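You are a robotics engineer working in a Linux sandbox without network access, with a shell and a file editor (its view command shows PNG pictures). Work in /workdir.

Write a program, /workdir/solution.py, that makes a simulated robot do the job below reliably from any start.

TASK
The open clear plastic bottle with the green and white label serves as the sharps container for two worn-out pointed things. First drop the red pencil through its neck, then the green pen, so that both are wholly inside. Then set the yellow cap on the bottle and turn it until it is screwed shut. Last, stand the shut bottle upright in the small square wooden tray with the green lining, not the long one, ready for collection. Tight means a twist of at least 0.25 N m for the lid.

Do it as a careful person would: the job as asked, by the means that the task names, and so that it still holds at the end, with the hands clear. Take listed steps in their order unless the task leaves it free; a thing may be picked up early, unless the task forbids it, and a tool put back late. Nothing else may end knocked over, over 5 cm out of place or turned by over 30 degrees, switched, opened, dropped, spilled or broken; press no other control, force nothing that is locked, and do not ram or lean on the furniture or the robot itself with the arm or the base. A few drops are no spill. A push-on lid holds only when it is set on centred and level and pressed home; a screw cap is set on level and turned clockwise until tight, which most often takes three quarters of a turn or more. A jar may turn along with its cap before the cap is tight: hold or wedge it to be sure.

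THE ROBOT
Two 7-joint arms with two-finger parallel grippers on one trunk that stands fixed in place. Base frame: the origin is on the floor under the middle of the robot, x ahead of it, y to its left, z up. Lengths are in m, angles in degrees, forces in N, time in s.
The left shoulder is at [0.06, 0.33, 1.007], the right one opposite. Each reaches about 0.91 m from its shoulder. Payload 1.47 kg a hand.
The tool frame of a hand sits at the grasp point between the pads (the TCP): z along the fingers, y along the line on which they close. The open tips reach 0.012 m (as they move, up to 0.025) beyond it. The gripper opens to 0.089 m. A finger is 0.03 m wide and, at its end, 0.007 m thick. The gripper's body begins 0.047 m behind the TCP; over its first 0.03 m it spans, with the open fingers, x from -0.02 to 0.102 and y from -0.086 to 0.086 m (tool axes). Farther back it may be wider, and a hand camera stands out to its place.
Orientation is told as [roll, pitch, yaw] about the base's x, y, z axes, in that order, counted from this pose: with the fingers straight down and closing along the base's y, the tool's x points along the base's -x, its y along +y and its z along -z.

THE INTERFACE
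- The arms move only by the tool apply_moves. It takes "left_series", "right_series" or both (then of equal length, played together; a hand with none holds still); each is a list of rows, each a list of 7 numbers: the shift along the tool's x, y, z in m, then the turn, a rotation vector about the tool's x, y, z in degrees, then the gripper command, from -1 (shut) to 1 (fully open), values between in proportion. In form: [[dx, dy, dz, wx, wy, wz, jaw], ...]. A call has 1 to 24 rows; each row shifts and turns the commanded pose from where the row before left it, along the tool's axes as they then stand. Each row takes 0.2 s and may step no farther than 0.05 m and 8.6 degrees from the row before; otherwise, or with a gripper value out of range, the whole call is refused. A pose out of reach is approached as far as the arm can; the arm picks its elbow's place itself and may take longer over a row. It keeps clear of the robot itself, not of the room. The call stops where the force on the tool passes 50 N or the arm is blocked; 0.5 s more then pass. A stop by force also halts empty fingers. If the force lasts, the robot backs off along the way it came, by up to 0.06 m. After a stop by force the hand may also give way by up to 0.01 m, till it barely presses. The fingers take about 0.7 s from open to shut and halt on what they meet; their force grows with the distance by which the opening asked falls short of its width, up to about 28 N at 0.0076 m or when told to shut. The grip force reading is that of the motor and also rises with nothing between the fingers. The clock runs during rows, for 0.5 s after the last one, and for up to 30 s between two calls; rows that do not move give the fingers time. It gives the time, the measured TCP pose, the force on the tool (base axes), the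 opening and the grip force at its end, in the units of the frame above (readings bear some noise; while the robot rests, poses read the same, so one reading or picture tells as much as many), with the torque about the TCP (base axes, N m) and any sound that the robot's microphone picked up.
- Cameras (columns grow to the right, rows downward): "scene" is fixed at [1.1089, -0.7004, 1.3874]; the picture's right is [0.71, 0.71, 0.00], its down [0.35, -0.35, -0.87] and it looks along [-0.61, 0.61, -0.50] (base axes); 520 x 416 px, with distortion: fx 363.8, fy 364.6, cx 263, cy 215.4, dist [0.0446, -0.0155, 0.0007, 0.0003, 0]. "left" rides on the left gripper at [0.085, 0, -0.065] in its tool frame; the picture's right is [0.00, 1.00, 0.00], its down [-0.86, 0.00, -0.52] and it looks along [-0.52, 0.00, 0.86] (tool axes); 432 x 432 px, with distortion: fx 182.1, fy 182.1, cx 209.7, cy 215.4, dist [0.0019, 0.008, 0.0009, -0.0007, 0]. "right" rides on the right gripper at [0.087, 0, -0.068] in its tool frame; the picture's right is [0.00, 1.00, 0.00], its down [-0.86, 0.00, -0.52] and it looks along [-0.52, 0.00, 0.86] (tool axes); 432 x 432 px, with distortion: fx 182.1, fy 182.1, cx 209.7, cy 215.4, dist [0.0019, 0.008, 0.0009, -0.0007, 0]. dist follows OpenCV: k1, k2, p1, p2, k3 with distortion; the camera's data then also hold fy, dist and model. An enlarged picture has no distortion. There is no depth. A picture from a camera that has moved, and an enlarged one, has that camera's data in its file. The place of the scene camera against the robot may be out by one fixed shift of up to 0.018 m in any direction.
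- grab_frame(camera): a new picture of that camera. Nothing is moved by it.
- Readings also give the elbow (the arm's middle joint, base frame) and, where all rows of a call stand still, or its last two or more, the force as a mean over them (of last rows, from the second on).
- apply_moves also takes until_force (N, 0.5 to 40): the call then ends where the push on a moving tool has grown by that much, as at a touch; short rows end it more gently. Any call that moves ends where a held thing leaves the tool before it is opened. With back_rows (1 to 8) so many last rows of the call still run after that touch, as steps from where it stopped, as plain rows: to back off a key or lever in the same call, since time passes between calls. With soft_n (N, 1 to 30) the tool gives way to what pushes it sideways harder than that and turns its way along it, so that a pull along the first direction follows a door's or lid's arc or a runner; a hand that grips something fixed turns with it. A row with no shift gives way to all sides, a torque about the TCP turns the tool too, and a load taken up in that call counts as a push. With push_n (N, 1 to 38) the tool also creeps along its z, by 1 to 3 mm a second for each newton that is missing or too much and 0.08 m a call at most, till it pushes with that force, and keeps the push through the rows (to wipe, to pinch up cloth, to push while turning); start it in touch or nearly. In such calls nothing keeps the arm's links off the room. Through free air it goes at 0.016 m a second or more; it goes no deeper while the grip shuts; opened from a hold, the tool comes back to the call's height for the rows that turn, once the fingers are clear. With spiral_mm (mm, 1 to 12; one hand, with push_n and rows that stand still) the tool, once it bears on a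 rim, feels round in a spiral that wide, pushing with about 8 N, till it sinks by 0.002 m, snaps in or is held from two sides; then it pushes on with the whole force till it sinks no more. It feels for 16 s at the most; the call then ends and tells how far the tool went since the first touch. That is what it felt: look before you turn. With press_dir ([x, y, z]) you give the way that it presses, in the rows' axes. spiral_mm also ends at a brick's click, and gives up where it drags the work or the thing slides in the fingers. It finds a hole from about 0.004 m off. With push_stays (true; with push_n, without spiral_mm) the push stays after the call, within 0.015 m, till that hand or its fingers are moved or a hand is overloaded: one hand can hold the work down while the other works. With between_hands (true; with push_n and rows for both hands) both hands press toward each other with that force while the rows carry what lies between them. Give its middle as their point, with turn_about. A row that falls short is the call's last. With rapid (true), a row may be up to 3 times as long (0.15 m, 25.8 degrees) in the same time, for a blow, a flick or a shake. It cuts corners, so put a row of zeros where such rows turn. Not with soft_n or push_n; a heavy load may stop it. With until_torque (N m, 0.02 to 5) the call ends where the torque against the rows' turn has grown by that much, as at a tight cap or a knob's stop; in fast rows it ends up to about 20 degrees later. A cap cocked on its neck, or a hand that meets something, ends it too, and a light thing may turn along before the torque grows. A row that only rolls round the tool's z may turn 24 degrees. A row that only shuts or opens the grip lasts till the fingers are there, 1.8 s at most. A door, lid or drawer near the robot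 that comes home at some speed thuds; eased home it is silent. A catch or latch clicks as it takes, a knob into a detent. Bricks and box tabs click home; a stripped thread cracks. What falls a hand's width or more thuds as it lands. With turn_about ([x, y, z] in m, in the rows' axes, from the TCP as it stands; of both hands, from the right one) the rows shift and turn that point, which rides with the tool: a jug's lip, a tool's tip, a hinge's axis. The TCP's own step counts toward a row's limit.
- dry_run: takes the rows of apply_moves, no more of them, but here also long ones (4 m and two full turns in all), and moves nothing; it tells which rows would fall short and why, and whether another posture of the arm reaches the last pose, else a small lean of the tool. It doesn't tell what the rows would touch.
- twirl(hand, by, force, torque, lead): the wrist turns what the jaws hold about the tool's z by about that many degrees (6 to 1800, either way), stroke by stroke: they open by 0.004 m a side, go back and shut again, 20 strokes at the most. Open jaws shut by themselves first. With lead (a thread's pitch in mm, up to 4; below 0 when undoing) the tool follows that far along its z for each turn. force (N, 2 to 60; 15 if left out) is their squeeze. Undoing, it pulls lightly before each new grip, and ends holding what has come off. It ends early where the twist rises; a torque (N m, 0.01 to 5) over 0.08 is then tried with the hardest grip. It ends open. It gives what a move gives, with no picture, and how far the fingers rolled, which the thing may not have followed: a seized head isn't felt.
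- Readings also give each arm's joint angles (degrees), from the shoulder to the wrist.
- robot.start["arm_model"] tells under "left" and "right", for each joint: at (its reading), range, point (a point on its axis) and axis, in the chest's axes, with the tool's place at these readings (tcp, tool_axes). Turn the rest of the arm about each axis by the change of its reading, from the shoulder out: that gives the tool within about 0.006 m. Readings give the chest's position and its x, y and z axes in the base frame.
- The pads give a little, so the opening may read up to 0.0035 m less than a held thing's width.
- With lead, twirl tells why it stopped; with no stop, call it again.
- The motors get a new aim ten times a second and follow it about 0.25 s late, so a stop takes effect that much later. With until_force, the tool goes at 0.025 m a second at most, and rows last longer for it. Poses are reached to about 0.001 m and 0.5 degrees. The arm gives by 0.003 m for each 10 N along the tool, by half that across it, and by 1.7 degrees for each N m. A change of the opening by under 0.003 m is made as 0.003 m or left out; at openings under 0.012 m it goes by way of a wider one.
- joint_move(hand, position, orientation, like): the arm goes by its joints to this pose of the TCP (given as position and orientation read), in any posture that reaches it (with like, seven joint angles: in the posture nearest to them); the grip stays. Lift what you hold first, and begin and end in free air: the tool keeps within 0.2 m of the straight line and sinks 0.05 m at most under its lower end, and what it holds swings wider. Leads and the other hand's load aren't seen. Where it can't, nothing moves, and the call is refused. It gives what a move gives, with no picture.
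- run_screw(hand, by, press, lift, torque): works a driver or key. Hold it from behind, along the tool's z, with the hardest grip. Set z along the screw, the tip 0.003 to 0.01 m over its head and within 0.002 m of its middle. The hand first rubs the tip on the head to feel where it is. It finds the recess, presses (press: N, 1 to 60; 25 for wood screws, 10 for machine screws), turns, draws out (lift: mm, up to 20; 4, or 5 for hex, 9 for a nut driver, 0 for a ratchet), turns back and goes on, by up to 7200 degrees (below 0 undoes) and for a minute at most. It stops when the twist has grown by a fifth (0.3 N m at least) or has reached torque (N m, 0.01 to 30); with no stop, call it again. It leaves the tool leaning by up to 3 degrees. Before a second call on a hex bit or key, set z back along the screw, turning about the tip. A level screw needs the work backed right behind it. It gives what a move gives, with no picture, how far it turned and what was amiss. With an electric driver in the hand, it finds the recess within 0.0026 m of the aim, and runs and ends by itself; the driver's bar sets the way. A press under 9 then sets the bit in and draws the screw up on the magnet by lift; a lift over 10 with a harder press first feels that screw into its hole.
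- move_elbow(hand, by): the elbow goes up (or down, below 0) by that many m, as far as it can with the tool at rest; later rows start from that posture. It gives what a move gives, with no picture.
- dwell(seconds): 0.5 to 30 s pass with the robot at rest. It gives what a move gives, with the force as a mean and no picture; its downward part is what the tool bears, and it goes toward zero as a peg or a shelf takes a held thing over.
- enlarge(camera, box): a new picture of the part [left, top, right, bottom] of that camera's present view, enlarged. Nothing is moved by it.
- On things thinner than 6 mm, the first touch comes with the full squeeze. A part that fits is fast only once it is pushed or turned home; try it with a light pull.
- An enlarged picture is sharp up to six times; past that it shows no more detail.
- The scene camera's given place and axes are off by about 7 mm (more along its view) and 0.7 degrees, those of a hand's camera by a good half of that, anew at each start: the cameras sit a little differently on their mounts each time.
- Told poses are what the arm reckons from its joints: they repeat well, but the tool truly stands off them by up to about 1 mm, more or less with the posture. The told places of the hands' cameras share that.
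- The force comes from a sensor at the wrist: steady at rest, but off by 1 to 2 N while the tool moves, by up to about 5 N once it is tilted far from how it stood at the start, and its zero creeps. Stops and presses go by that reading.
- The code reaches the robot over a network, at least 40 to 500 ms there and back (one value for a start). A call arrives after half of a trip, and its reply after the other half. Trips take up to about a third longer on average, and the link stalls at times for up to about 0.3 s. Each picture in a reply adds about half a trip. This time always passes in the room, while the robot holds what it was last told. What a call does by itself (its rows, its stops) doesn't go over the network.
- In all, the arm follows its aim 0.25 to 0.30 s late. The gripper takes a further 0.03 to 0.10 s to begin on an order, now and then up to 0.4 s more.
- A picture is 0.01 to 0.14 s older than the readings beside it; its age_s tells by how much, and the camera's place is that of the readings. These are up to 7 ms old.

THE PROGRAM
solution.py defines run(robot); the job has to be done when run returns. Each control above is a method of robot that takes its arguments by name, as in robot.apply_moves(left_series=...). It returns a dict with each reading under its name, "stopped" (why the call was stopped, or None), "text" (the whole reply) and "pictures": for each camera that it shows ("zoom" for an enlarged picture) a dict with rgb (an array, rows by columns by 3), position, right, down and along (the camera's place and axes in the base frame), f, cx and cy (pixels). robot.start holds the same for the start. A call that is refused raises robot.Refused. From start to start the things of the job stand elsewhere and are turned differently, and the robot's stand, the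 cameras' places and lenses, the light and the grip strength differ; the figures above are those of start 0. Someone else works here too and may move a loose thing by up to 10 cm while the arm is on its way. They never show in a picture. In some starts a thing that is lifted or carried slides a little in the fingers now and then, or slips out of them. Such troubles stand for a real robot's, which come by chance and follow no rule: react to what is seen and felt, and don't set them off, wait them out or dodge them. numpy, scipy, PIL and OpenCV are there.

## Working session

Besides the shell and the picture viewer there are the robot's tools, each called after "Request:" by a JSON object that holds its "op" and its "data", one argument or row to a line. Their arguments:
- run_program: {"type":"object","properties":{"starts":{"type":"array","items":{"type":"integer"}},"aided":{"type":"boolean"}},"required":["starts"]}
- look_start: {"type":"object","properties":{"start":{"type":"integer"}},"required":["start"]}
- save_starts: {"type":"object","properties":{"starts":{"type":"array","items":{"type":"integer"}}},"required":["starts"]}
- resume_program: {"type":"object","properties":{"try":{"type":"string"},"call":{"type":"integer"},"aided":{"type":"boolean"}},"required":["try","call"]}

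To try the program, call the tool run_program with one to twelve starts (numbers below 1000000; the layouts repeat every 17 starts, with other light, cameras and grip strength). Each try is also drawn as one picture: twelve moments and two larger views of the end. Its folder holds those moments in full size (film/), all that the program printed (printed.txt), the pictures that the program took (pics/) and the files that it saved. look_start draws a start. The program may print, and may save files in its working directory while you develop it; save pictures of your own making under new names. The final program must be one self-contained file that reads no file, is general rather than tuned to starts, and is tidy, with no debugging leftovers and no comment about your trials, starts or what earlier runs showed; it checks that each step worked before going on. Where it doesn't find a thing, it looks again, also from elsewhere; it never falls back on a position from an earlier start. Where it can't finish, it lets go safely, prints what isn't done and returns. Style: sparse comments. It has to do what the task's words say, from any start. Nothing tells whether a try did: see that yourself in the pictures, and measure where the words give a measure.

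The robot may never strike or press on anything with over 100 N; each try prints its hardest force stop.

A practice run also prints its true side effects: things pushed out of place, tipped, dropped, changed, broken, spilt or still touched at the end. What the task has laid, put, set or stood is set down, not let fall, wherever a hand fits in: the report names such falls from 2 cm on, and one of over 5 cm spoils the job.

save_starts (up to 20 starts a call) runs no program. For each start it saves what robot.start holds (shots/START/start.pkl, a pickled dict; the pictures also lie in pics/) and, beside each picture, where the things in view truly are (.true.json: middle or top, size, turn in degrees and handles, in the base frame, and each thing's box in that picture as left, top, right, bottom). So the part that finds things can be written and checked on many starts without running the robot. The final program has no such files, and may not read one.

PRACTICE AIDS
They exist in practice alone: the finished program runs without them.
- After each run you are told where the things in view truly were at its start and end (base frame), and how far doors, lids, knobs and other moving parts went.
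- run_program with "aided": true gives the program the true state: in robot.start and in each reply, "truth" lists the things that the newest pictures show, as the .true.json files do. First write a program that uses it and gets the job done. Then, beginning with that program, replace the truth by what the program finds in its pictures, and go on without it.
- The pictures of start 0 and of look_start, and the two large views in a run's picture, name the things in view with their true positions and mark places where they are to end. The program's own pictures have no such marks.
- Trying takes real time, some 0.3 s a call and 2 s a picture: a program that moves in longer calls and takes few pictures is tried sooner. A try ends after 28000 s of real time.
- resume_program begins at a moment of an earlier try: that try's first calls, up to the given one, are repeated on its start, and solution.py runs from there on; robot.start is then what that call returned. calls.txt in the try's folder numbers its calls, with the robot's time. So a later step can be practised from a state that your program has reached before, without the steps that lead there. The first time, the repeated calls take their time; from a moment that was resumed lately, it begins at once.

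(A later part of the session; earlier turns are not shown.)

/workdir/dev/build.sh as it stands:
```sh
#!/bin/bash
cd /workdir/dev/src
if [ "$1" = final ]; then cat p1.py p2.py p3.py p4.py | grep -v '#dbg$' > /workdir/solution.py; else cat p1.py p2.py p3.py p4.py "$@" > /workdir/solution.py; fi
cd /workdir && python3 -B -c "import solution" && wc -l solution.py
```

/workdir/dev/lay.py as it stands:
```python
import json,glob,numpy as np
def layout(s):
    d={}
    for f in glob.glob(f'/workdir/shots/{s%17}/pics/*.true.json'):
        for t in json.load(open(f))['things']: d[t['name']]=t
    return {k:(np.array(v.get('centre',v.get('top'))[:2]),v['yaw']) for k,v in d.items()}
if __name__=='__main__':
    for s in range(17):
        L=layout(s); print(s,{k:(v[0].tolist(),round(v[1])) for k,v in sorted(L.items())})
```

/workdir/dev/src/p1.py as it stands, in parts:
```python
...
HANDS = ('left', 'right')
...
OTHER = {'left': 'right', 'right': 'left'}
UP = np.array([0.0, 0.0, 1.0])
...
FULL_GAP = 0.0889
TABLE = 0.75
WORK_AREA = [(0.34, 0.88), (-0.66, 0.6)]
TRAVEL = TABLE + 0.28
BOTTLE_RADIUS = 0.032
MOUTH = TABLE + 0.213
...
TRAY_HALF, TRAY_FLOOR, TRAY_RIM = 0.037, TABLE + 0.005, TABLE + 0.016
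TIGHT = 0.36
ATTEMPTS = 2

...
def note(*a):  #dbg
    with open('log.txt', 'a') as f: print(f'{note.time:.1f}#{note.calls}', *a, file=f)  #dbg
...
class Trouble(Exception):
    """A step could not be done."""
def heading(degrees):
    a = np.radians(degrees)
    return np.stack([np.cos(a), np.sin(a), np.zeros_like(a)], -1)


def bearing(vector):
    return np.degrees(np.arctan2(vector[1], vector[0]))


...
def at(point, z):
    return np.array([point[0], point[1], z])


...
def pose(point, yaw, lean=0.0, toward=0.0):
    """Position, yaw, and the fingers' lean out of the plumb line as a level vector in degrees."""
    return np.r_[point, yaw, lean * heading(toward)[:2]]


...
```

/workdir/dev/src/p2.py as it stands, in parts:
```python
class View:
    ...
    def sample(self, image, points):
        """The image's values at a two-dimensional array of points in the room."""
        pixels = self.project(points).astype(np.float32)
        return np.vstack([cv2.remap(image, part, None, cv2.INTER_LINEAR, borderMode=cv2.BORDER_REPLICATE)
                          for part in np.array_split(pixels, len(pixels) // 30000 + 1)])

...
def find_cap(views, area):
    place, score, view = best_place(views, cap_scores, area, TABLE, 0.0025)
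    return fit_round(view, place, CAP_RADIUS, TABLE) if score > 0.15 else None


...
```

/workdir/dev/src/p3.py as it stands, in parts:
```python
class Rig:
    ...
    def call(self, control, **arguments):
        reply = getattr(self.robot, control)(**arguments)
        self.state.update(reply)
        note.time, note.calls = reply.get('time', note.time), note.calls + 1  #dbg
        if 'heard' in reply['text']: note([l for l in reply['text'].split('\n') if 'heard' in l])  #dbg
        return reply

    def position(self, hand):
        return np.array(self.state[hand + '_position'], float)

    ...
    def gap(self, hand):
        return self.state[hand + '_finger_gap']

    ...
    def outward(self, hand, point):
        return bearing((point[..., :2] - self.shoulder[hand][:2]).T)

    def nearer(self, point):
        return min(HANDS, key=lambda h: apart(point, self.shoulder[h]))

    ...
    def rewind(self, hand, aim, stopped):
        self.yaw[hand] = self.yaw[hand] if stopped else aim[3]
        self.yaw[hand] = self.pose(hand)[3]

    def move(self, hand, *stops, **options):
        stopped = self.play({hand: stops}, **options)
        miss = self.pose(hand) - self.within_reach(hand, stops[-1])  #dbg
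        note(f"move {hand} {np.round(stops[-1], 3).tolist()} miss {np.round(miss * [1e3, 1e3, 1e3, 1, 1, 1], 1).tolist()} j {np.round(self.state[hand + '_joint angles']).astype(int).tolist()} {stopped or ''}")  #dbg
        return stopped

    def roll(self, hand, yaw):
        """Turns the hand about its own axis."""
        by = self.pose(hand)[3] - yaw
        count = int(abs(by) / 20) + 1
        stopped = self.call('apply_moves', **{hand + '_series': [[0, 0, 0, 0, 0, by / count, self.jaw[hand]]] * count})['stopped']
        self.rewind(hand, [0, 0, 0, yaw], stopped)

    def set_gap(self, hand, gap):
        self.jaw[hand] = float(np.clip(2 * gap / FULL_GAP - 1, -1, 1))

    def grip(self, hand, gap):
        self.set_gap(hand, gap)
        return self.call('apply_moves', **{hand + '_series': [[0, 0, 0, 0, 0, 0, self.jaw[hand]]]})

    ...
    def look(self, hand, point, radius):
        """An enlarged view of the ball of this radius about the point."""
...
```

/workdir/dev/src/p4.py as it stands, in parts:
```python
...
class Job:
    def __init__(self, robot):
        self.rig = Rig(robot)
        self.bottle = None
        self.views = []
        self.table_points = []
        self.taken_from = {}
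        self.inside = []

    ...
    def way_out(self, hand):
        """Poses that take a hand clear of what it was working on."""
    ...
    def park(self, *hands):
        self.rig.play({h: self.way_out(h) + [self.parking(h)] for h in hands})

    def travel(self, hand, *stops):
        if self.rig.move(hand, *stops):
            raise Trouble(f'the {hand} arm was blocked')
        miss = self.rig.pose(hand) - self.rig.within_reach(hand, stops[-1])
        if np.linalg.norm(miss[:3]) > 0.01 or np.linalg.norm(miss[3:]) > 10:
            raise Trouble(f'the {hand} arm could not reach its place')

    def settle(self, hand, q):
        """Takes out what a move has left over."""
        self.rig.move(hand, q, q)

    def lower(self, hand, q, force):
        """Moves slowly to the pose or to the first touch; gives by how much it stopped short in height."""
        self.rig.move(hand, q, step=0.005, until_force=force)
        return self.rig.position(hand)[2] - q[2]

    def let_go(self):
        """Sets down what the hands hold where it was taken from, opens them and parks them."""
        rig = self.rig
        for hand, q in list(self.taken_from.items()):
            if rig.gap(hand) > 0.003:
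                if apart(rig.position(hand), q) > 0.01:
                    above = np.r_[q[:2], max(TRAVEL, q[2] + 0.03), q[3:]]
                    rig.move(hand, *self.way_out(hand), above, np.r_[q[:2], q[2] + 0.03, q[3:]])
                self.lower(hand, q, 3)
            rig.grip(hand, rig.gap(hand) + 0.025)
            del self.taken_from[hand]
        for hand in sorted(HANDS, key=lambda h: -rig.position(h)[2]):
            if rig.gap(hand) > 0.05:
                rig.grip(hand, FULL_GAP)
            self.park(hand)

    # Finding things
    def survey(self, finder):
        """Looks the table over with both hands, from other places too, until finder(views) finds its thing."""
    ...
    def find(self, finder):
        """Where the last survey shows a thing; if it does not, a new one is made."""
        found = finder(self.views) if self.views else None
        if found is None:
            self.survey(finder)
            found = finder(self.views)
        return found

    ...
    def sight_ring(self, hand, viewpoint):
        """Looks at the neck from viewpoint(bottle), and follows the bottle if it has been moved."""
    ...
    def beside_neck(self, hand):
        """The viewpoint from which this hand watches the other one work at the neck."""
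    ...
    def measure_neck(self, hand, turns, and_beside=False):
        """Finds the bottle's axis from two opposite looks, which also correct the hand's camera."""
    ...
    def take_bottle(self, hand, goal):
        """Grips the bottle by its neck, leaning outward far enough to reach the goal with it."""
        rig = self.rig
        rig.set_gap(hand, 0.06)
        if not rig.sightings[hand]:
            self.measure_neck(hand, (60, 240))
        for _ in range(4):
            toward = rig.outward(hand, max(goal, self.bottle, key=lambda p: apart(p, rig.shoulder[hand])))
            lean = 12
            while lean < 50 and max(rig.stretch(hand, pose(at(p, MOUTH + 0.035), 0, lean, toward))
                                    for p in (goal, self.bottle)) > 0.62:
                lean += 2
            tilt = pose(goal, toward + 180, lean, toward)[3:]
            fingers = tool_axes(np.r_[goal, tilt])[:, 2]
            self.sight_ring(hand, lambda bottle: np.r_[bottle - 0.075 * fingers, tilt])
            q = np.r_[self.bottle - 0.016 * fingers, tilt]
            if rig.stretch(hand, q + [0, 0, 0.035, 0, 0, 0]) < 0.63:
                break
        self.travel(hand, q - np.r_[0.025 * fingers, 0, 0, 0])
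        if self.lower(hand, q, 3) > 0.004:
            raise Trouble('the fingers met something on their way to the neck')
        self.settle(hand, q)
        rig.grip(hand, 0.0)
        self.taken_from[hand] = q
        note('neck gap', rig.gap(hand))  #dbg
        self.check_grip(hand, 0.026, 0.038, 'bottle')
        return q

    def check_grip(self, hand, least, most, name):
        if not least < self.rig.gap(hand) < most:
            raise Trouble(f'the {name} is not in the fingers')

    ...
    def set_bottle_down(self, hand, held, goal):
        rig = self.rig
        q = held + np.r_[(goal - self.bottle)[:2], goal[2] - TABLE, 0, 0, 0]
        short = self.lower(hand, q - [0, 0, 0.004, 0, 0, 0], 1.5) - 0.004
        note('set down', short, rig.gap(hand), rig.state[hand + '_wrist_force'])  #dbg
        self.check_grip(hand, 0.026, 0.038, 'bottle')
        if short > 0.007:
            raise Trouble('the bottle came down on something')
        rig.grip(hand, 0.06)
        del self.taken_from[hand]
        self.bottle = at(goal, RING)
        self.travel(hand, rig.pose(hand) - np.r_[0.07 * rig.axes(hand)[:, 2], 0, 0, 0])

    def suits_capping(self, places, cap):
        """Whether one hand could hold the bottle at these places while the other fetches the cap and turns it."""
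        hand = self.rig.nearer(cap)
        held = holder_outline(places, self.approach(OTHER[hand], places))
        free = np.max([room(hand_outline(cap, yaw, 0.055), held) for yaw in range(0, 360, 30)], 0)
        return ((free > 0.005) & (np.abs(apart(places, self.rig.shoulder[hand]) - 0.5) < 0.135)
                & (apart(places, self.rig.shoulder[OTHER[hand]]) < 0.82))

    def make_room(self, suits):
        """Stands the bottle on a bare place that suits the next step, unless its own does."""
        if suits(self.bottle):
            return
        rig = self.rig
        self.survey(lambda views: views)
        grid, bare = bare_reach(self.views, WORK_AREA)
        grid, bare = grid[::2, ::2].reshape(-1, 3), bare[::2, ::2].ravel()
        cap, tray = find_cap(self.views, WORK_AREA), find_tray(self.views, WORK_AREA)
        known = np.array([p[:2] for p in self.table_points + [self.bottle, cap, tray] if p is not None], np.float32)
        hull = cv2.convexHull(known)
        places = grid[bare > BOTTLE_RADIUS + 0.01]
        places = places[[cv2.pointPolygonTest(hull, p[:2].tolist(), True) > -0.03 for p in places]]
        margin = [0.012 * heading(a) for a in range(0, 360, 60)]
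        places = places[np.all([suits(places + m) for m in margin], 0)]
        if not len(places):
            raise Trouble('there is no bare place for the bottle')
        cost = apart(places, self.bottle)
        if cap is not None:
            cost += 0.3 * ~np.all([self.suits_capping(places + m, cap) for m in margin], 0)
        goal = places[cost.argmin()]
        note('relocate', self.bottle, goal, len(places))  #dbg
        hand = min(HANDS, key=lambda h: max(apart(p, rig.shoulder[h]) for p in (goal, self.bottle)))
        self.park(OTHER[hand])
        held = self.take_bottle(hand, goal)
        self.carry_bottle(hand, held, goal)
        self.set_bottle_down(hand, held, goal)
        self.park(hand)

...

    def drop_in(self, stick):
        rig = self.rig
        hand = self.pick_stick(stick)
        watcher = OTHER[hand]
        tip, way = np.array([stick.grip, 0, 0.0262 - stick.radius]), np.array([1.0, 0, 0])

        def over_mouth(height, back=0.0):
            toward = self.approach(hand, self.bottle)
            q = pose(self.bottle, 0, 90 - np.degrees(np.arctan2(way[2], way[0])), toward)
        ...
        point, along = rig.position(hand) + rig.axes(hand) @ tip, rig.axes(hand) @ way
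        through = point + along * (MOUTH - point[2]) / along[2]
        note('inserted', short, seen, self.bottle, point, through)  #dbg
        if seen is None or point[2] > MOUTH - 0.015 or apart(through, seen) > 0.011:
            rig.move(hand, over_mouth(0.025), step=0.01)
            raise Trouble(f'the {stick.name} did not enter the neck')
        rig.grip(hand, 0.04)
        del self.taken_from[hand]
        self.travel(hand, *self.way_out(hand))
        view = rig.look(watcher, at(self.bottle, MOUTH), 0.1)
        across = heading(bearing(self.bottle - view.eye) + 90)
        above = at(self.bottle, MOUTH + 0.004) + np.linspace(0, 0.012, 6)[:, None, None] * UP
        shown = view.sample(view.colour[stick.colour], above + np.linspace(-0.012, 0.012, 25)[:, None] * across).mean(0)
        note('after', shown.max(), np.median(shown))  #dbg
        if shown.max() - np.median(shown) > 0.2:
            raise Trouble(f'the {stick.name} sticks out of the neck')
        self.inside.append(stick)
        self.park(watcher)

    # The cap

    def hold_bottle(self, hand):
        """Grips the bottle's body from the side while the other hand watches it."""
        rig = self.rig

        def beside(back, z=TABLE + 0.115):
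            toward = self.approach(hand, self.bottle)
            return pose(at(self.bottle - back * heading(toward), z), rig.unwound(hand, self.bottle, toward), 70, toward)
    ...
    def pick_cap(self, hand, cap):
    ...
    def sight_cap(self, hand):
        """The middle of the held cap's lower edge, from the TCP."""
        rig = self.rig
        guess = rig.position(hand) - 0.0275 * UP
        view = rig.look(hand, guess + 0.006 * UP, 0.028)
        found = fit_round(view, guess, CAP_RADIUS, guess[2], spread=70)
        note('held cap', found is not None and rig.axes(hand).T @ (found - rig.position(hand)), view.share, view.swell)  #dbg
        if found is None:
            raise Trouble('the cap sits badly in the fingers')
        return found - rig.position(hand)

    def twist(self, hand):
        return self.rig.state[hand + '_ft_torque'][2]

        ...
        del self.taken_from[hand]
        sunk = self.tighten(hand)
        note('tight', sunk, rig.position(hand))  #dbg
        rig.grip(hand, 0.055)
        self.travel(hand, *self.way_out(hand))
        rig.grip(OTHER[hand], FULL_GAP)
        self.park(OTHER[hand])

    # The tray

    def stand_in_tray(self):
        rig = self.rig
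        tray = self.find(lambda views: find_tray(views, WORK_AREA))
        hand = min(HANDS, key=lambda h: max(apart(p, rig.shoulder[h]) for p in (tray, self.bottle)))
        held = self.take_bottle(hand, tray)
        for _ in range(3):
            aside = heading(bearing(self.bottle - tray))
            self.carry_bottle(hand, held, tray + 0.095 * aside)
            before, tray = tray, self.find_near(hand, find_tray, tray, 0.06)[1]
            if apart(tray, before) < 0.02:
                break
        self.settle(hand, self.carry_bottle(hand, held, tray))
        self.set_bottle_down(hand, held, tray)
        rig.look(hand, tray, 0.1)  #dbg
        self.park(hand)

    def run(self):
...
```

View /workdir/pics/m.png

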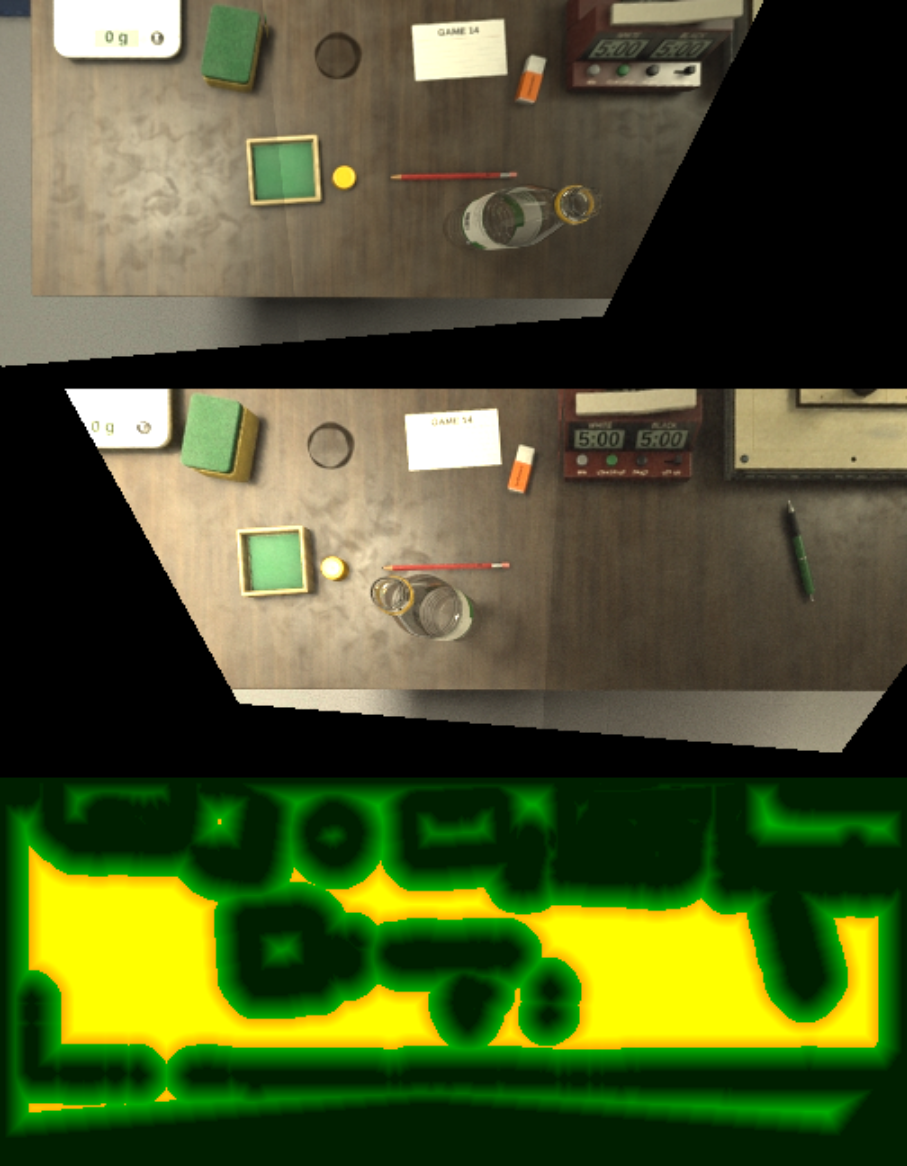

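```bash
cd /workdir/dev/src; python3 - <<'E'
s=open('p4.py').read()
def rep(a,b,n=1):
    global s
    assert s.count(a)==n,(a,s.count(a))
    s=s.replace(a,b)
rep("""        if self.rig.move(hand, *stops):
            raise Trouble(f'the {hand} arm was blocked')
""","""        stopped = self.rig.move(hand, *stops)
        if stopped:
            raise Trouble(stopped.split(';')[0])
""")
rep("""    def lower(self, hand, q, force):
        \"\"\"Moves slowly to the pose or to the first touch; gives by how much it stopped short in height.\"\"\"
        self.rig.move(hand, q, step=0.005, until_force=force)
""","""    def lower(self, hand, q, force, step=0.005):
        \"\"\"Moves slowly to the pose or to the first touch; gives by how much it stopped short in height.\"\"\"
        self.rig.move(hand, q, step=step, until_force=force)
""")
rep("""                self.lower(hand, q, 3)
            rig.grip(hand, rig.gap(hand) + 0.025)
            del self.taken_from[hand]
        for hand in sorted(HANDS, key=lambda h: -rig.position(h)[2]):
            if rig.gap(hand) > 0.05:
                rig.grip(hand, FULL_GAP)
            self.park(hand)
""","""                self.lower(hand, q - [0, 0, 0.002, 0, 0, 0], 3)
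            del self.taken_from[hand]
        for hand in sorted(HANDS, key=lambda h: -rig.position(h)[2]):
            rig.grip(hand, rig.gap(hand) + 0.03)
            self.park(hand)
""")
rep("""        self.check_grip(hand, 0.026, 0.038, 'bottle')""","""        self.check_grip(hand, 0.022, 0.038, 'bottle')""",3)
rep("""        short = self.lower(hand, q - [0, 0, 0.004, 0, 0, 0], 1.5) - 0.004
""","""        short = self.lower(hand, q - [0, 0, 0.005, 0, 0, 0], 2.5, step=0.003) - 0.005
""")
rep("""        if short > 0.007:
            raise Trouble('the bottle came down on something')
""","""        if not -0.003 < short < 0.007:
            raise Trouble('the bottle did not come down at the height of its place')
""")
rep("""        known = np.array([p[:2] for p in self.table_points + [self.bottle, cap, tray] if p is not None], np.float32)
        hull = cv2.convexHull(known)
        places = grid[bare > BOTTLE_RADIUS + 0.01]
        places = places[[cv2.pointPolygonTest(hull, p[:2].tolist(), True) > -0.03 for p in places]]
""","""        front = min(p[0] for p in self.table_points + [self.bottle, cap, tray] if p is not None)
        places = grid[(bare > BOTTLE_RADIUS + 0.01) & (grid[:, 0] > front - 0.03)]
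""")
a=s.index("    def drop_in(self, stick):"); b=s.index("    # The cap")
old=s[a:b]
new=old.replace("    def drop_in(self, stick):","    def insert(self, stick):\n        \"\"\"Feeds the stick into the neck, watched by the other hand, and lets it go; gives the watcher.\"\"\"")
c=new.index("        self.travel(hand, *self.way_out(hand))\n        view = rig.look(watcher")
new=new[:c]+'''        self.inserted[stick] = hand
        self.travel(hand, *self.way_out(hand))

    def sticks_out(self, hand, stick):
        view = self.rig.look(hand, at(self.bottle, MOUTH), 0.1)
        across = np.linspace(-0.012, 0.012, 25)[:, None] * heading(bearing(self.bottle - view.eye) + 90)
        above = at(self.bottle, MOUTH + 0.004) + np.linspace(0, 0.012, 6)[:, None, None] * UP
        shown = view.sample(view.colour[stick.colour], above + across).mean(0)
        note('after', shown.max(), np.median(shown))  #dbg
        return shown.max() - max(np.median(shown), 0) > 0.15

    def drop_in(self, stick):
        rig = self.rig
        if stick not in self.inserted:
            self.insert(stick)
        else:
            self.survey(lambda views: views)
            self.park(self.inserted[stick])
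            watcher = OTHER[self.inserted[stick]]
            self.sight_ring(watcher, self.beside_neck(watcher))
        hand = self.inserted[stick]
        if self.sticks_out(OTHER[hand], stick):
            raise Trouble(f'the {stick.name} sticks out of the neck')
        self.park(OTHER[hand])

'''
new=new.replace("and lets it go; gives the watcher.","and lets it go.")
s=s[:a]+new+s[b:]
rep("self.inside = []","self.inserted = {}")
rep("""        self.taken_from[hand] = q
        note('cap picked'""","""        self.taken_from[hand] = rig.pose(hand)
        note('cap picked'""")
rep("""        guess = rig.position(hand) - 0.0275 * UP
""","""        guess = at(rig.position(hand), MOUTH - self.cap_depth(hand))
""")
a=s.index("    def twist(self, hand):"); b=s.index("    # The tray")
s=s[:a]+'''    def cap_depth(self, hand):
        """How far the held cap's lower edge is below the mouth."""
        return MOUTH - self.rig.position(hand)[2] + self.taken_from[hand][2] - TABLE

    def seat_cap(self, hand):
        rig = self.rig
        self.measure_neck(hand, (160, 340))
        q = pose(at(self.bottle, MOUTH + 0.005) - self.sight_cap(hand), rig.pose(hand)[3])
        self.travel(hand, q)
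        self.settle(hand, q)
        rig.look(hand, self.bottle, 0.035)  #dbg
        self.lower(hand, q - [0, 0, 0.016, 0, 0, 0], 3, step=0.002)
        note('seated', self.cap_depth(hand), rig.position(hand), rig.state[hand + '_wrist_force'])  #dbg
        if self.cap_depth(hand) < 0.0052:
            self.turn_cap(hand, 0, 3, push_n=8, spiral_mm=3)
            note('spiral', self.cap_depth(hand), rig.state['text'].split('\\n')[:2])  #dbg
        self.check_grip(hand, 0.027, 0.035, 'cap')
        if self.cap_depth(hand) < 0.0045:
            raise Trouble('the cap did not go over the neck')

    def turn_cap(self, hand, degrees, rows, **options):
        reply = self.rig.call('apply_moves', **{hand + '_series': [[0, 0, 0, 0, 0, degrees, -1]] * rows}, **options)
        self.rig.rewind(hand, None, True)
        note('turn', np.round(self.rig.pose(hand), 4), round(self.cap_depth(hand), 4), self.rig.state[hand + '_wrist_force'], self.rig.state[hand + '_ft_torque'], self.rig.gap(hand), (reply['stopped'] or '')[:60])  #dbg
        return reply['stopped']

    def turn_left(self, hand):
        """How far the wrist can still turn the cap; where it has run out, it takes the cap anew."""
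        rig = self.rig
        out = rig.outward(hand, self.bottle)
        if rig.pose(hand)[3] < out + 22:
            rig.grip(hand, 0.045)
            rig.roll(hand, out + 255)
            rig.grip(hand, 0.0)
            self.check_grip(hand, 0.027, 0.036, 'cap')
        return rig.pose(hand)[3] - out - 15

    def tighten(self, hand):
        """Runs the cap down till it gets stiff, then goes on in small steps and reads the twist at rest."""
        rig = self.rig
        idle, first_yaw = rig.state[hand + '_ft_torque'][2], rig.pose(hand)[3]
        for _ in range(8):
            if not self.turn_cap(hand, 5, int(min(self.turn_left(hand) / 5, 24)), push_n=4, until_torque=0.1):
                continue
            twists = []
            while len(twists) < 14 and (len(twists) < 3 or twists[-1] > 0.08):
                self.turn_left(hand)
                self.turn_cap(hand, 3, 1)
                twists.append(rig.state[hand + '_ft_torque'][2] - idle)
                if twists[-1] > 0.15 and self.cap_depth(hand) < 0.007:
                    rig.roll(hand, first_yaw)
                    raise Trouble('the cap sits askew on the neck')
                # A twist that grows no more means that the bottle turns along.
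                if twists[-1] > TIGHT or len(twists) > 6 and min(twists[-3:]) > TIGHT_ENOUGH:
                    return
        if self.cap_depth(hand) > 0.007:
            del self.taken_from[hand]
        raise Trouble('the cap would not get tight')

    def screw_cap_on(self):
        rig = self.rig
        cap = self.find(lambda views: find_cap(views, WORK_AREA))
        self.make_room(lambda places: self.suits_capping(places, cap))
        hand = rig.nearer(cap)
        self.park(hand)
        self.hold_bottle(OTHER[hand])
        self.pick_cap(hand, cap)
        self.seat_cap(hand)
        self.tighten(hand)
        del self.taken_from[hand]
        rig.grip(hand, 0.055)
        rig.move(hand, *self.way_out(hand))
        rig.look(hand, self.bottle, 0.035)  #dbg
        rig.grip(OTHER[hand], FULL_GAP)
        self.park(OTHER[hand])

'''+s[b:]
rep("""        held = self.take_bottle(hand, tray)
        for _ in range(3):""","""        self.park(OTHER[hand])
        held = self.take_bottle(hand, tray)
        for _ in range(3):""")
rep("""        rig.look(hand, tray, 0.1)  #dbg
""","""        rig.look(hand, tray, 0.1)  #dbg
        rig.look(hand, self.bottle, 0.03)  #dbg
""")
rep("""        rig.set_gap(hand, 0.06)
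        if not rig.sightings[hand]:""","""        rig.set_gap(hand, 0.06)
        if rig.position(hand)[2] < TRAVEL - 0.005:
            self.travel(hand, *self.way_out(hand))
        if not rig.sightings[hand]:""")
open('p4.py','w').write(s)
s=open('p1.py').read()
rep("TIGHT = 0.36\nATTEMPTS = 2","TIGHT, TIGHT_ENOUGH = 0.36, 0.31\nATTEMPTS = 3")
open('p1.py','w').write(s)
E
cd /workdir; dev/build.sh; python3 dev/lay.py
```

```text
1127 solution.py
0 {'pen': ([0.603, -0.491], 164), 'pencil': ([0.446, -0.298], 65), 'water bottle': ([0.489, 0.134], 25), 'weighing tray': ([0.626, 0.301], -93)}
1 {'pen': ([0.456, -0.443], 57), 'pencil': ([0.637, 0.022], -85), 'water bottle': ([0.522, -0.064], 29), 'weighing tray': ([0.476, 0.345], 178)}
2 {'pen': ([0.615, -0.325], 104), 'pencil': ([0.618, 0.032], -151), 'water bottle': ([0.636, -0.135], -13), 'weighing tray': ([0.586, 0.314], 156)}
3 {'pen': ([0.511, -0.358], 167), 'pencil': ([0.453, -0.109], 94), 'water bottle': ([0.671, 0.021], -32), 'weighing tray': ([0.622, 0.256], 2)}
4 {'pen': ([0.523, -0.178], 100), 'pencil': ([0.636, -0.103], 36), 'water bottle': ([0.536, 0.136], 36), 'weighing tray': ([0.521, 0.304], 10)}
5 {'pen': ([0.595, -0.5], -135), 'pencil': ([0.564, -0.176], 108), 'water bottle': ([0.636, -0.034], 36), 'weighing tray': ([0.583, 0.226], 31)}
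6 {'pen': ([0.712, -0.195], -85), 'pencil': ([0.586, -0.14], 79), 'water bottle': ([0.624, 0.058], -41), 'weighing tray': ([0.785, 0.108], -79)}
7 {'pen': ([0.573, -0.432], -51), 'pencil': ([0.65, -0.119], 100), 'water bottle': ([0.524, 0.022], -62), 'weighing tray': ([0.581, 0.299], 8)}
8 {'pen': ([0.581, -0.126], -173), 'pencil': ([0.534, -0.012], 57), 'water bottle': ([0.68, -0.008], -171), 'weighing tray': ([0.572, 0.337], 30)}
9 {'pen': ([0.53, -0.091], -178), 'pencil': ([0.549, -0.186], -129), 'water bottle': ([0.575, 0.104], 174), 'weighing tray': ([0.546, 0.302], -109)}
10 {'pen': ([0.524, -0.321], -17), 'pencil': ([0.668, -0.166], 86), 'water bottle': ([0.551, -0.07], 99), 'weighing tray': ([0.64, 0.351], 76)}
11 {'pen': ([0.658, -0.509], 14), 'pencil': ([0.634, -0.031], 91), 'water bottle': ([0.563, -0.049], 59), 'weighing tray': ([0.639, 0.199], 94)}
12 {'pen': ([0.723, -0.114], 86), 'pencil': ([0.601, -0.116], -105), 'water bottle': ([0.612, 0.02], -101), 'weighing tray': ([0.705, 0.202], -175)}
13 {'pen': ([0.659, -0.353], -37), 'pencil': ([0.514, -0.29], -77), 'water bottle': ([0.613, -0.138], -178), 'weighing tray': ([0.595, 0.368], 167)}
14 {'pen': ([0.623, -0.323], -102), 'pencil': ([0.553, -0.075], -108), 'water bottle': ([0.732, 0.171], 126), 'weighing tray': ([0.651, 0.315], 118)}
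15 {'pen': ([0.623, -0.297], -44), 'pencil': ([0.631, -0.108], 12), 'water bottle': ([0.646, 0.097], -17), 'weighing tray': ([0.552, 0.428], 121)}
16 {'pen': ([0.546, -0.123], 51), 'pencil': ([0.684, -0.268], 76), 'water bottle': ([0.598, 0.025], 36), 'weighing tray': ([0.621, 0.209], -105)}
```

Request:
{"op": "run_program", "data": {
  "starts": [24,25,26,28,29,40,35,37]
}}

```text
start 24: the program ran to its end; ended at 289 s after 150 calls; force stops 0; side effects: pen on the floor; picture: runs/010_start24/film.png
truly, at the start (base frame, m): pencil middle [0.65, -0.119, 0.754], turned 100.0 degrees; water bottle middle [0.524, 0.022, 0.856], turned -62.0 degrees; pen middle [0.573, -0.432, 0.755], turned -51.0 degrees; weighing tray top [0.581, 0.299, 0.755], turned 8.0 degrees
truly, at the end (base frame, m): pencil middle [0.525, 0.027, 0.84], turned -78.0 degrees; water bottle middle [0.524, 0.022, 0.856], turned -62.0 degrees; pen middle [0.243, -0.458, 0.005], turned 51.0 degrees; weighing tray top [0.581, 0.299, 0.755], turned 8.0 degrees; weighing tray middle [0.581, 0.299, 0.758], turned 8.0 degrees
truly, parts that move: clock rocker turns from -6 (shut) to 6 (open) degrees: -6 at the start, -6 to -6 on the way, -6 at the end; clock start button slides from 0 (shut) to 3 (open) mm: -0 at the start, -0 to -0 on the way, -0 at the end; clock minutes button slides from 0 (shut) to 3 (open) mm: -0 at the start, -0 to -0 on the way, -0 at the end; clock reset button slides from 0 (shut) to 3 (open) mm: -0 at the start, -0 to -0 on the way, -0 at the end; clock power switch slides from 0 (shut) to 14 (open) mm: 14 at the start, 14 to 14 on the way, 14 at the end; battery lid turns from 0 (shut) to 88 (open) degrees: -0 at the start, -0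 to -0 on the way, -0 at the end; battery lid catch slides from 0 (shut) to 9 (open) mm: 0 at the start, 0 to 0 on the way, 0 at the end
Could not drop the pencil in: stopped in row 16 (right hand): the held thing left the tool.
Could not drop the pencil in: stopped in row 9 (right hand): the held thing left the tool.
Could not drop the pen in: stopped in row 5 (right hand): the held thing left the tool.
Could not drop the pen in: stopped in row 11 (right hand): the held thing left the tool.
Could not drop the pen in: a thing was not found.
Not done: drop the pen in, screw the cap on, stand the bottle in the tray.

start 25: the program ran to its end; ended at 284 s after 150 calls; force stops 0; side effects: none; picture: runs/010_start25/film.png
truly, at the start (base frame, m): pencil middle [0.534, -0.012, 0.754], turned 57.0 degrees; water bottle middle [0.68, -0.008, 0.856], turned -171.0 degrees; pen middle [0.581, -0.126, 0.755], turned -173.0 degrees; weighing tray top [0.572, 0.337, 0.755], turned 30.0 degrees
truly, at the end (base frame, m): pencil middle [0.574, 0.343, 0.845], turned -135.0 degrees; water bottle middle [0.573, 0.336, 0.861], turned -172.0 degrees; pen middle [0.581, 0.339, 0.829], turned -131.0 degrees; weighing tray top [0.572, 0.337, 0.755], turned 30.0 degrees; lid middle [0.573, 0.336, 0.965], turned 167.0 degrees; weighing tray middle [0.572, 0.337, 0.758], turned 30.0 degrees
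truly, parts that move: clock rocker turns from -6 (shut) to 6 (open) degrees: -6 at the start, -6 to -6 on the way, -6 at the end; clock start button slides from 0 (shut) to 3 (open) mm: -0 at the start, -0 to -0 on the way, -0 at the end; clock reset button slides from 0 (shut) to 3 (open) mm: -0 at the start, -0 to -0 on the way, -0 at the end; clock power switch slides from 0 (shut) to 14 (open) mm: 14 at the start, 14 to 14 on the way, 14 at the end; clock minutes button slides from 0 (shut) to 3 (open) mm: -0 at the start, -0 to -0 on the way, -0 at the end; battery lid turns from 0 (shut) to 88 (open) degrees: -0 at the start, -0 to -0 on the way, -0 at the end; kitchen scale tare button slides from 0 (shut) to 2 (open) mm: -0 at the start, -0 to -0 on the way, -0 at the end; ink pad lid turns from 0 (shut) to 130 (open) degrees: -0 at the start, -0 to -0 on the way, -0 at the end

start 26: the program ran to its end; ended at 254 s after 148 calls; force stops 0; side effects: none; picture: runs/010_start26/film.png
truly, at the start (base frame, m): pencil middle [0.549, -0.186, 0.754], turned -129.0 degrees; water bottle middle [0.575, 0.104, 0.856], turned 174.0 degrees; pen middle [0.53, -0.091, 0.755], turned -178.0 degrees; weighing tray top [0.546, 0.302, 0.755], turned -109.0 degrees
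truly, at the end (base frame, m): pencil middle [0.542, 0.3, 0.845], turned 72.0 degrees; water bottle middle [0.548, 0.302, 0.861], turned 173.0 degrees; pen middle [0.55, 0.306, 0.828], turned -90.0 degrees; weighing tray top [0.546, 0.302, 0.755], turned -109.0 degrees; lid middle [0.548, 0.302, 0.965], turned 167.0 degrees; weighing tray middle [0.546, 0.302, 0.758], turned -109.0 degrees
truly, parts that move: clock rocker turns from -6 (shut) to 6 (open) degrees: -6 at the start, -6 to -6 on the way, -6 at the end; clock start button slides from 0 (shut) to 3 (open) mm: -0 at the start, -0 to -0 on the way, -0 at the end; clock minutes button slides from 0 (shut) to 3 (open) mm: -0 at the start, -0 to -0 on the way, -0 at the end; clock reset button slides from 0 (shut) to 3 (open) mm: -0 at the start, -0 to -0 on the way, -0 at the end; clock power switch slides from 0 (shut) to 14 (open) mm: 14 at the start, 14 to 14 on the way, 14 at the end; kitchen scale tare button slides from 0 (shut) to 2 (open) mm: -0 at the start, -0 to -0 on the way, -0 at the end; ink pad lid turns from 0 (shut) to 130 (open) degrees: -0 at the start, -0 to -0 on the way, -0 at the end

start 28: the program ran to its end; ended at 496 s after 271 calls; force stops 0; side effects: none; picture: runs/010_start28/film.png
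truly, at the start (base frame, m): pencil middle [0.634, -0.031, 0.754], turned 91.0 degrees; water bottle middle [0.563, -0.049, 0.856], turned 59.0 degrees; pen middle [0.658, -0.509, 0.755], turned 14.0 degrees; weighing tray top [0.639, 0.199, 0.755], turned 94.0 degrees
truly, at the end (base frame, m): pencil middle [0.637, 0.212, 0.845], turned -32.0 degrees; water bottle middle [0.641, 0.21, 0.861], turned 59.0 degrees; pen middle [0.645, 0.207, 0.827], turned 72.0 degrees; weighing tray top [0.639, 0.213, 0.755], turned 92.0 degrees; lid middle [0.641, 0.21, 0.965], turned 128.0 degrees
truly, parts that move: clock rocker turns from -6 (shut) to 6 (open) degrees: -6 at the start, -6 to -6 on the way, -6 at the end; clock minutes button slides from 0 (shut) to 3 (open) mm: -0 at the start, -0 to -0 on the way, -0 at the end; clock start button slides from 0 (shut) to 3 (open) mm: -0 at the start, -0 to -0 on the way, -0 at the end; battery lid turns from 0 (shut) to 88 (open) degrees: -0 at the start, -0 to -0 on the way, -0 at the end; battery lid catch slides from 0 (shut) to 9 (open) mm: 0 at the start, 0 to 0 on the way, 0 at the end; clock reset button slides from 0 (shut) to 3 (open) mm: -0 at the start, -0 to -0 on the way, -0 at the end; clock power switch slides from 0 (shut) to 14 (open) mm: 14 at the start, 14 to 14 on the way, 14 at the end; ink pad lid turns from 0 (shut) to 130 (open) degrees: -0 at the start, -0 to -0 on the way, -0 at the end
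Could not drop the pencil in: the pencil was no longer where it had been seen.
Could not drop the pencil in: stopped in row 11 (right hand): the held thing left the tool.
Could not drop the pen in: stopped in row 17 (right hand): the held thing left the tool.
Could not screw the cap on: the fingers met something on their way to the cap.
Could not screw the cap on: the fingers met something on their way to the cap.

start 29: the program ran to its end; ended at 353 s after 188 calls; force stops 0; side effects: none; picture: runs/010_start29/film.png
truly, at the start (base frame, m): pencil middle [0.601, -0.116, 0.754], turned -105.0 degrees; water bottle middle [0.612, 0.02, 0.856], turned -101.0 degrees; pen middle [0.723, -0.114, 0.755], turned 86.0 degrees; weighing tray top [0.705, 0.202, 0.755], turned -175.0 degrees
truly, at the end (base frame, m): pencil middle [0.703, 0.212, 0.845], turned 64.0 degrees; water bottle middle [0.707, 0.214, 0.861], turned -101.0 degrees; pen middle [0.713, 0.219, 0.828], turned -82.0 degrees; weighing tray top [0.706, 0.213, 0.755], turned -180.0 degrees; lid middle [0.707, 0.215, 0.965], turned 129.0 degrees
truly, parts that move: clock minutes button slides from 0 (shut) to 3 (open) mm: -0 at the start, -0 to -0 on the way, -0 at the end; clock start button slides from 0 (shut) to 3 (open) mm: -0 at the start, -0 to -0 on the way, -0 at the end; clock rocker turns from -6 (shut) to 6 (open) degrees: -6 at the start, -6 to -6 on the way, -6 at the end; battery lid turns from 0 (shut) to 88 (open) degrees: -0 at the start, -0 to -0 on the way, -0 at the end; clock reset button slides from 0 (shut) to 3 (open) mm: -0 at the start, -0 to -0 on the way, -0 at the end; clock power switch slides from 0 (shut) to 14 (open) mm: 14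 at the start, 14 to 14 on the way, 14 at the end; battery lid catch slides from 0 (shut) to 9 (open) mm: 0 at the start, 0 to 0 on the way, 0 at the end; kitchen scale tare button slides from 0 (shut) to 2 (open) mm: -0 at the start, -0 to -0 on the way, -0 at the end
Could not drop the pencil in: the pencil is not in the fingers.
Could not screw the cap on: the fingers met something on their way to the cap.

start 40: the program ran to its end; ended at 204 s after 124 calls; force stops 0; side effects: none; picture: runs/010_start40/film.png
truly, at the start (base frame, m): pencil middle [0.586, -0.14, 0.754], turned 79.0 degrees; water bottle middle [0.624, 0.058, 0.856], turned -41.0 degrees; pen middle [0.712, -0.195, 0.755], turned -85.0 degrees; weighing tray top [0.785, 0.108, 0.755], turned -79.0 degrees
truly, at the end (base frame, m): pencil middle [0.79, 0.112, 0.845], turned -157.0 degrees; water bottle middle [0.786, 0.109, 0.862], turned -42.0 degrees; pen middle [0.777, 0.109, 0.828], turned -47.0 degrees; weighing tray top [0.785, 0.108, 0.755], turned -79.0 degrees
truly, parts that move: clock minutes button slides from 0 (shut) to 3 (open) mm: -0 at the start, -0 to -0 on the way, -0 at the end; clock start button slides from 0 (shut) to 3 (open) mm: -0 at the start, -0 to -0 on the way, -0 at the end; clock rocker turns from -6 (shut) to 6 (open) degrees: -6 at the start, -6 to -6 on the way, -6 at the end; clock reset button slides from 0 (shut) to 3 (open) mm: -0 at the start, -0 to -0 on the way, -0 at the end; clock power switch slides from 0 (shut) to 14 (open) mm: 14 at the start, 14 to 14 on the way, 14 at the end; battery lid turns from 0 (shut) to 88 (open) degrees: -0 at the start, -0 to -0 on the way, -0 at the end; battery lid catch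 slides from 0 (shut) to 9 (open) mm: 0 at the start, 0 to 0 on the way, 0 at the end; ink pad lid turns from 0 (shut) to 130 (open) degrees: -0 at the start, -0 to -0 on the way, -0 at the end

start 35: the program ran to its end; ended at 279 s after 170 calls; force stops 0; side effects: none; picture: runs/010_start35/film.png
truly, at the start (base frame, m): pencil middle [0.637, 0.022, 0.754], turned -85.0 degrees; water bottle middle [0.522, -0.064, 0.856], turned 29.0 degrees; pen middle [0.456, -0.443, 0.755], turned 57.0 degrees; weighing tray top [0.476, 0.345, 0.755], turned 179.0 degrees
truly, at the end (base frame, m): pencil middle [0.524, -0.065, 0.84], turned 82.0 degrees; water bottle middle [0.523, -0.063, 0.856], turned 29.0 degrees; pen middle [0.512, -0.064, 0.824], turned -23.0 degrees; weighing tray top [0.476, 0.345, 0.755], turned 179.0 degrees; weighing tray middle [0.476, 0.345, 0.758], turned 179.0 degrees; lid middle [0.523, -0.063, 0.96], turned 166.0 degrees
truly, parts that move: clock rocker turns from -6 (shut) to 6 (open) degrees: -6 at the start, -6 to -6 on the way, -6 at the end; clock minutes button slides from 0 (shut) to 3 (open) mm: -0 at the start, -0 to -0 on the way, -0 at the end; clock start button slides from 0 (shut) to 3 (open) mm: -0 at the start, -0 to -0 on the way, -0 at the end; clock reset button slides from 0 (shut) to 3 (open) mm: -0 at the start, -0 to -0 on the way, -0 at the end; clock power switch slides from 0 (shut) to 14 (open) mm: 14 at the start, 14 to 14 on the way, 14 at the end; battery lid turns from 0 (shut) to 88 (open) degrees: -0 at the start, -0 to -0 on the way, -0 at the end; ink pad lid turns from 0 (shut) to 130 (open) degrees: -0 at the start, -0 to -0 on the way, -0 at the end
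Could not stand the bottle in the tray: a thing was no longer where it had been seen.
Could not stand the bottle in the tray: a thing was no longer where it had been seen.
Could not stand the bottle in the tray: a thing was no longer where it had been seen.
Not done: stand the bottle in the tray.

start 37: the program ran to its end; ended at 321 s after 169 calls; force stops 0; side effects: none; picture: runs/010_start37/film.png
truly, at the start (base frame, m): pencil middle [0.453, -0.109, 0.754], turned 94.0 degrees; water bottle middle [0.671, 0.021, 0.856], turned -33.0 degrees; pen middle [0.511, -0.358, 0.755], turned 167.0 degrees; weighing tray top [0.622, 0.256, 0.755], turned 2.0 degrees
truly, at the end (base frame, m): pencil middle [0.62, 0.258, 0.845], turned -93.0 degrees; water bottle middle [0.623, 0.257, 0.861], turned -36.0 degrees; pen middle [0.628, 0.254, 0.825], turned 70.0 degrees; weighing tray top [0.622, 0.256, 0.755], turned 2.0 degrees; lid middle [0.623, 0.257, 0.965], turned 72.0 degrees
truly, parts that move: clock rocker turns from -6 (shut) to 6 (open) degrees: -6 at the start, -6 to -6 on the way, -6 at the end; clock minutes button slides from 0 (shut) to 3 (open) mm: -0 at the start, -0 to -0 on the way, -0 at the end; clock start button slides from 0 (shut) to 3 (open) mm: -0 at the start, -0 to -0 on the way, -0 at the end; clock reset button slides from 0 (shut) to 3 (open) mm: -0 at the start, -0 to -0 on the way, -0 at the end; clock power switch slides from 0 (shut) to 14 (open) mm: 14 at the start, 14 to 14 on the way, 14 at the end; ink pad lid turns from 0 (shut) to 130 (open) degrees: -0 at the start, -0 to -0 on the way, -0 at the end; battery lid turns from 0 (shut) to 88 (open) degrees: -0 at the start, -0 to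 -0 on the way, -0 at the end; battery lid catch slides from 0 (shut) to 9 (open) mm: 0 at the start, 0 to 0 on the way, 0 at the end
Could not drop the pencil in: stopped in row 6 (right hand): the held thing left the tool.
```

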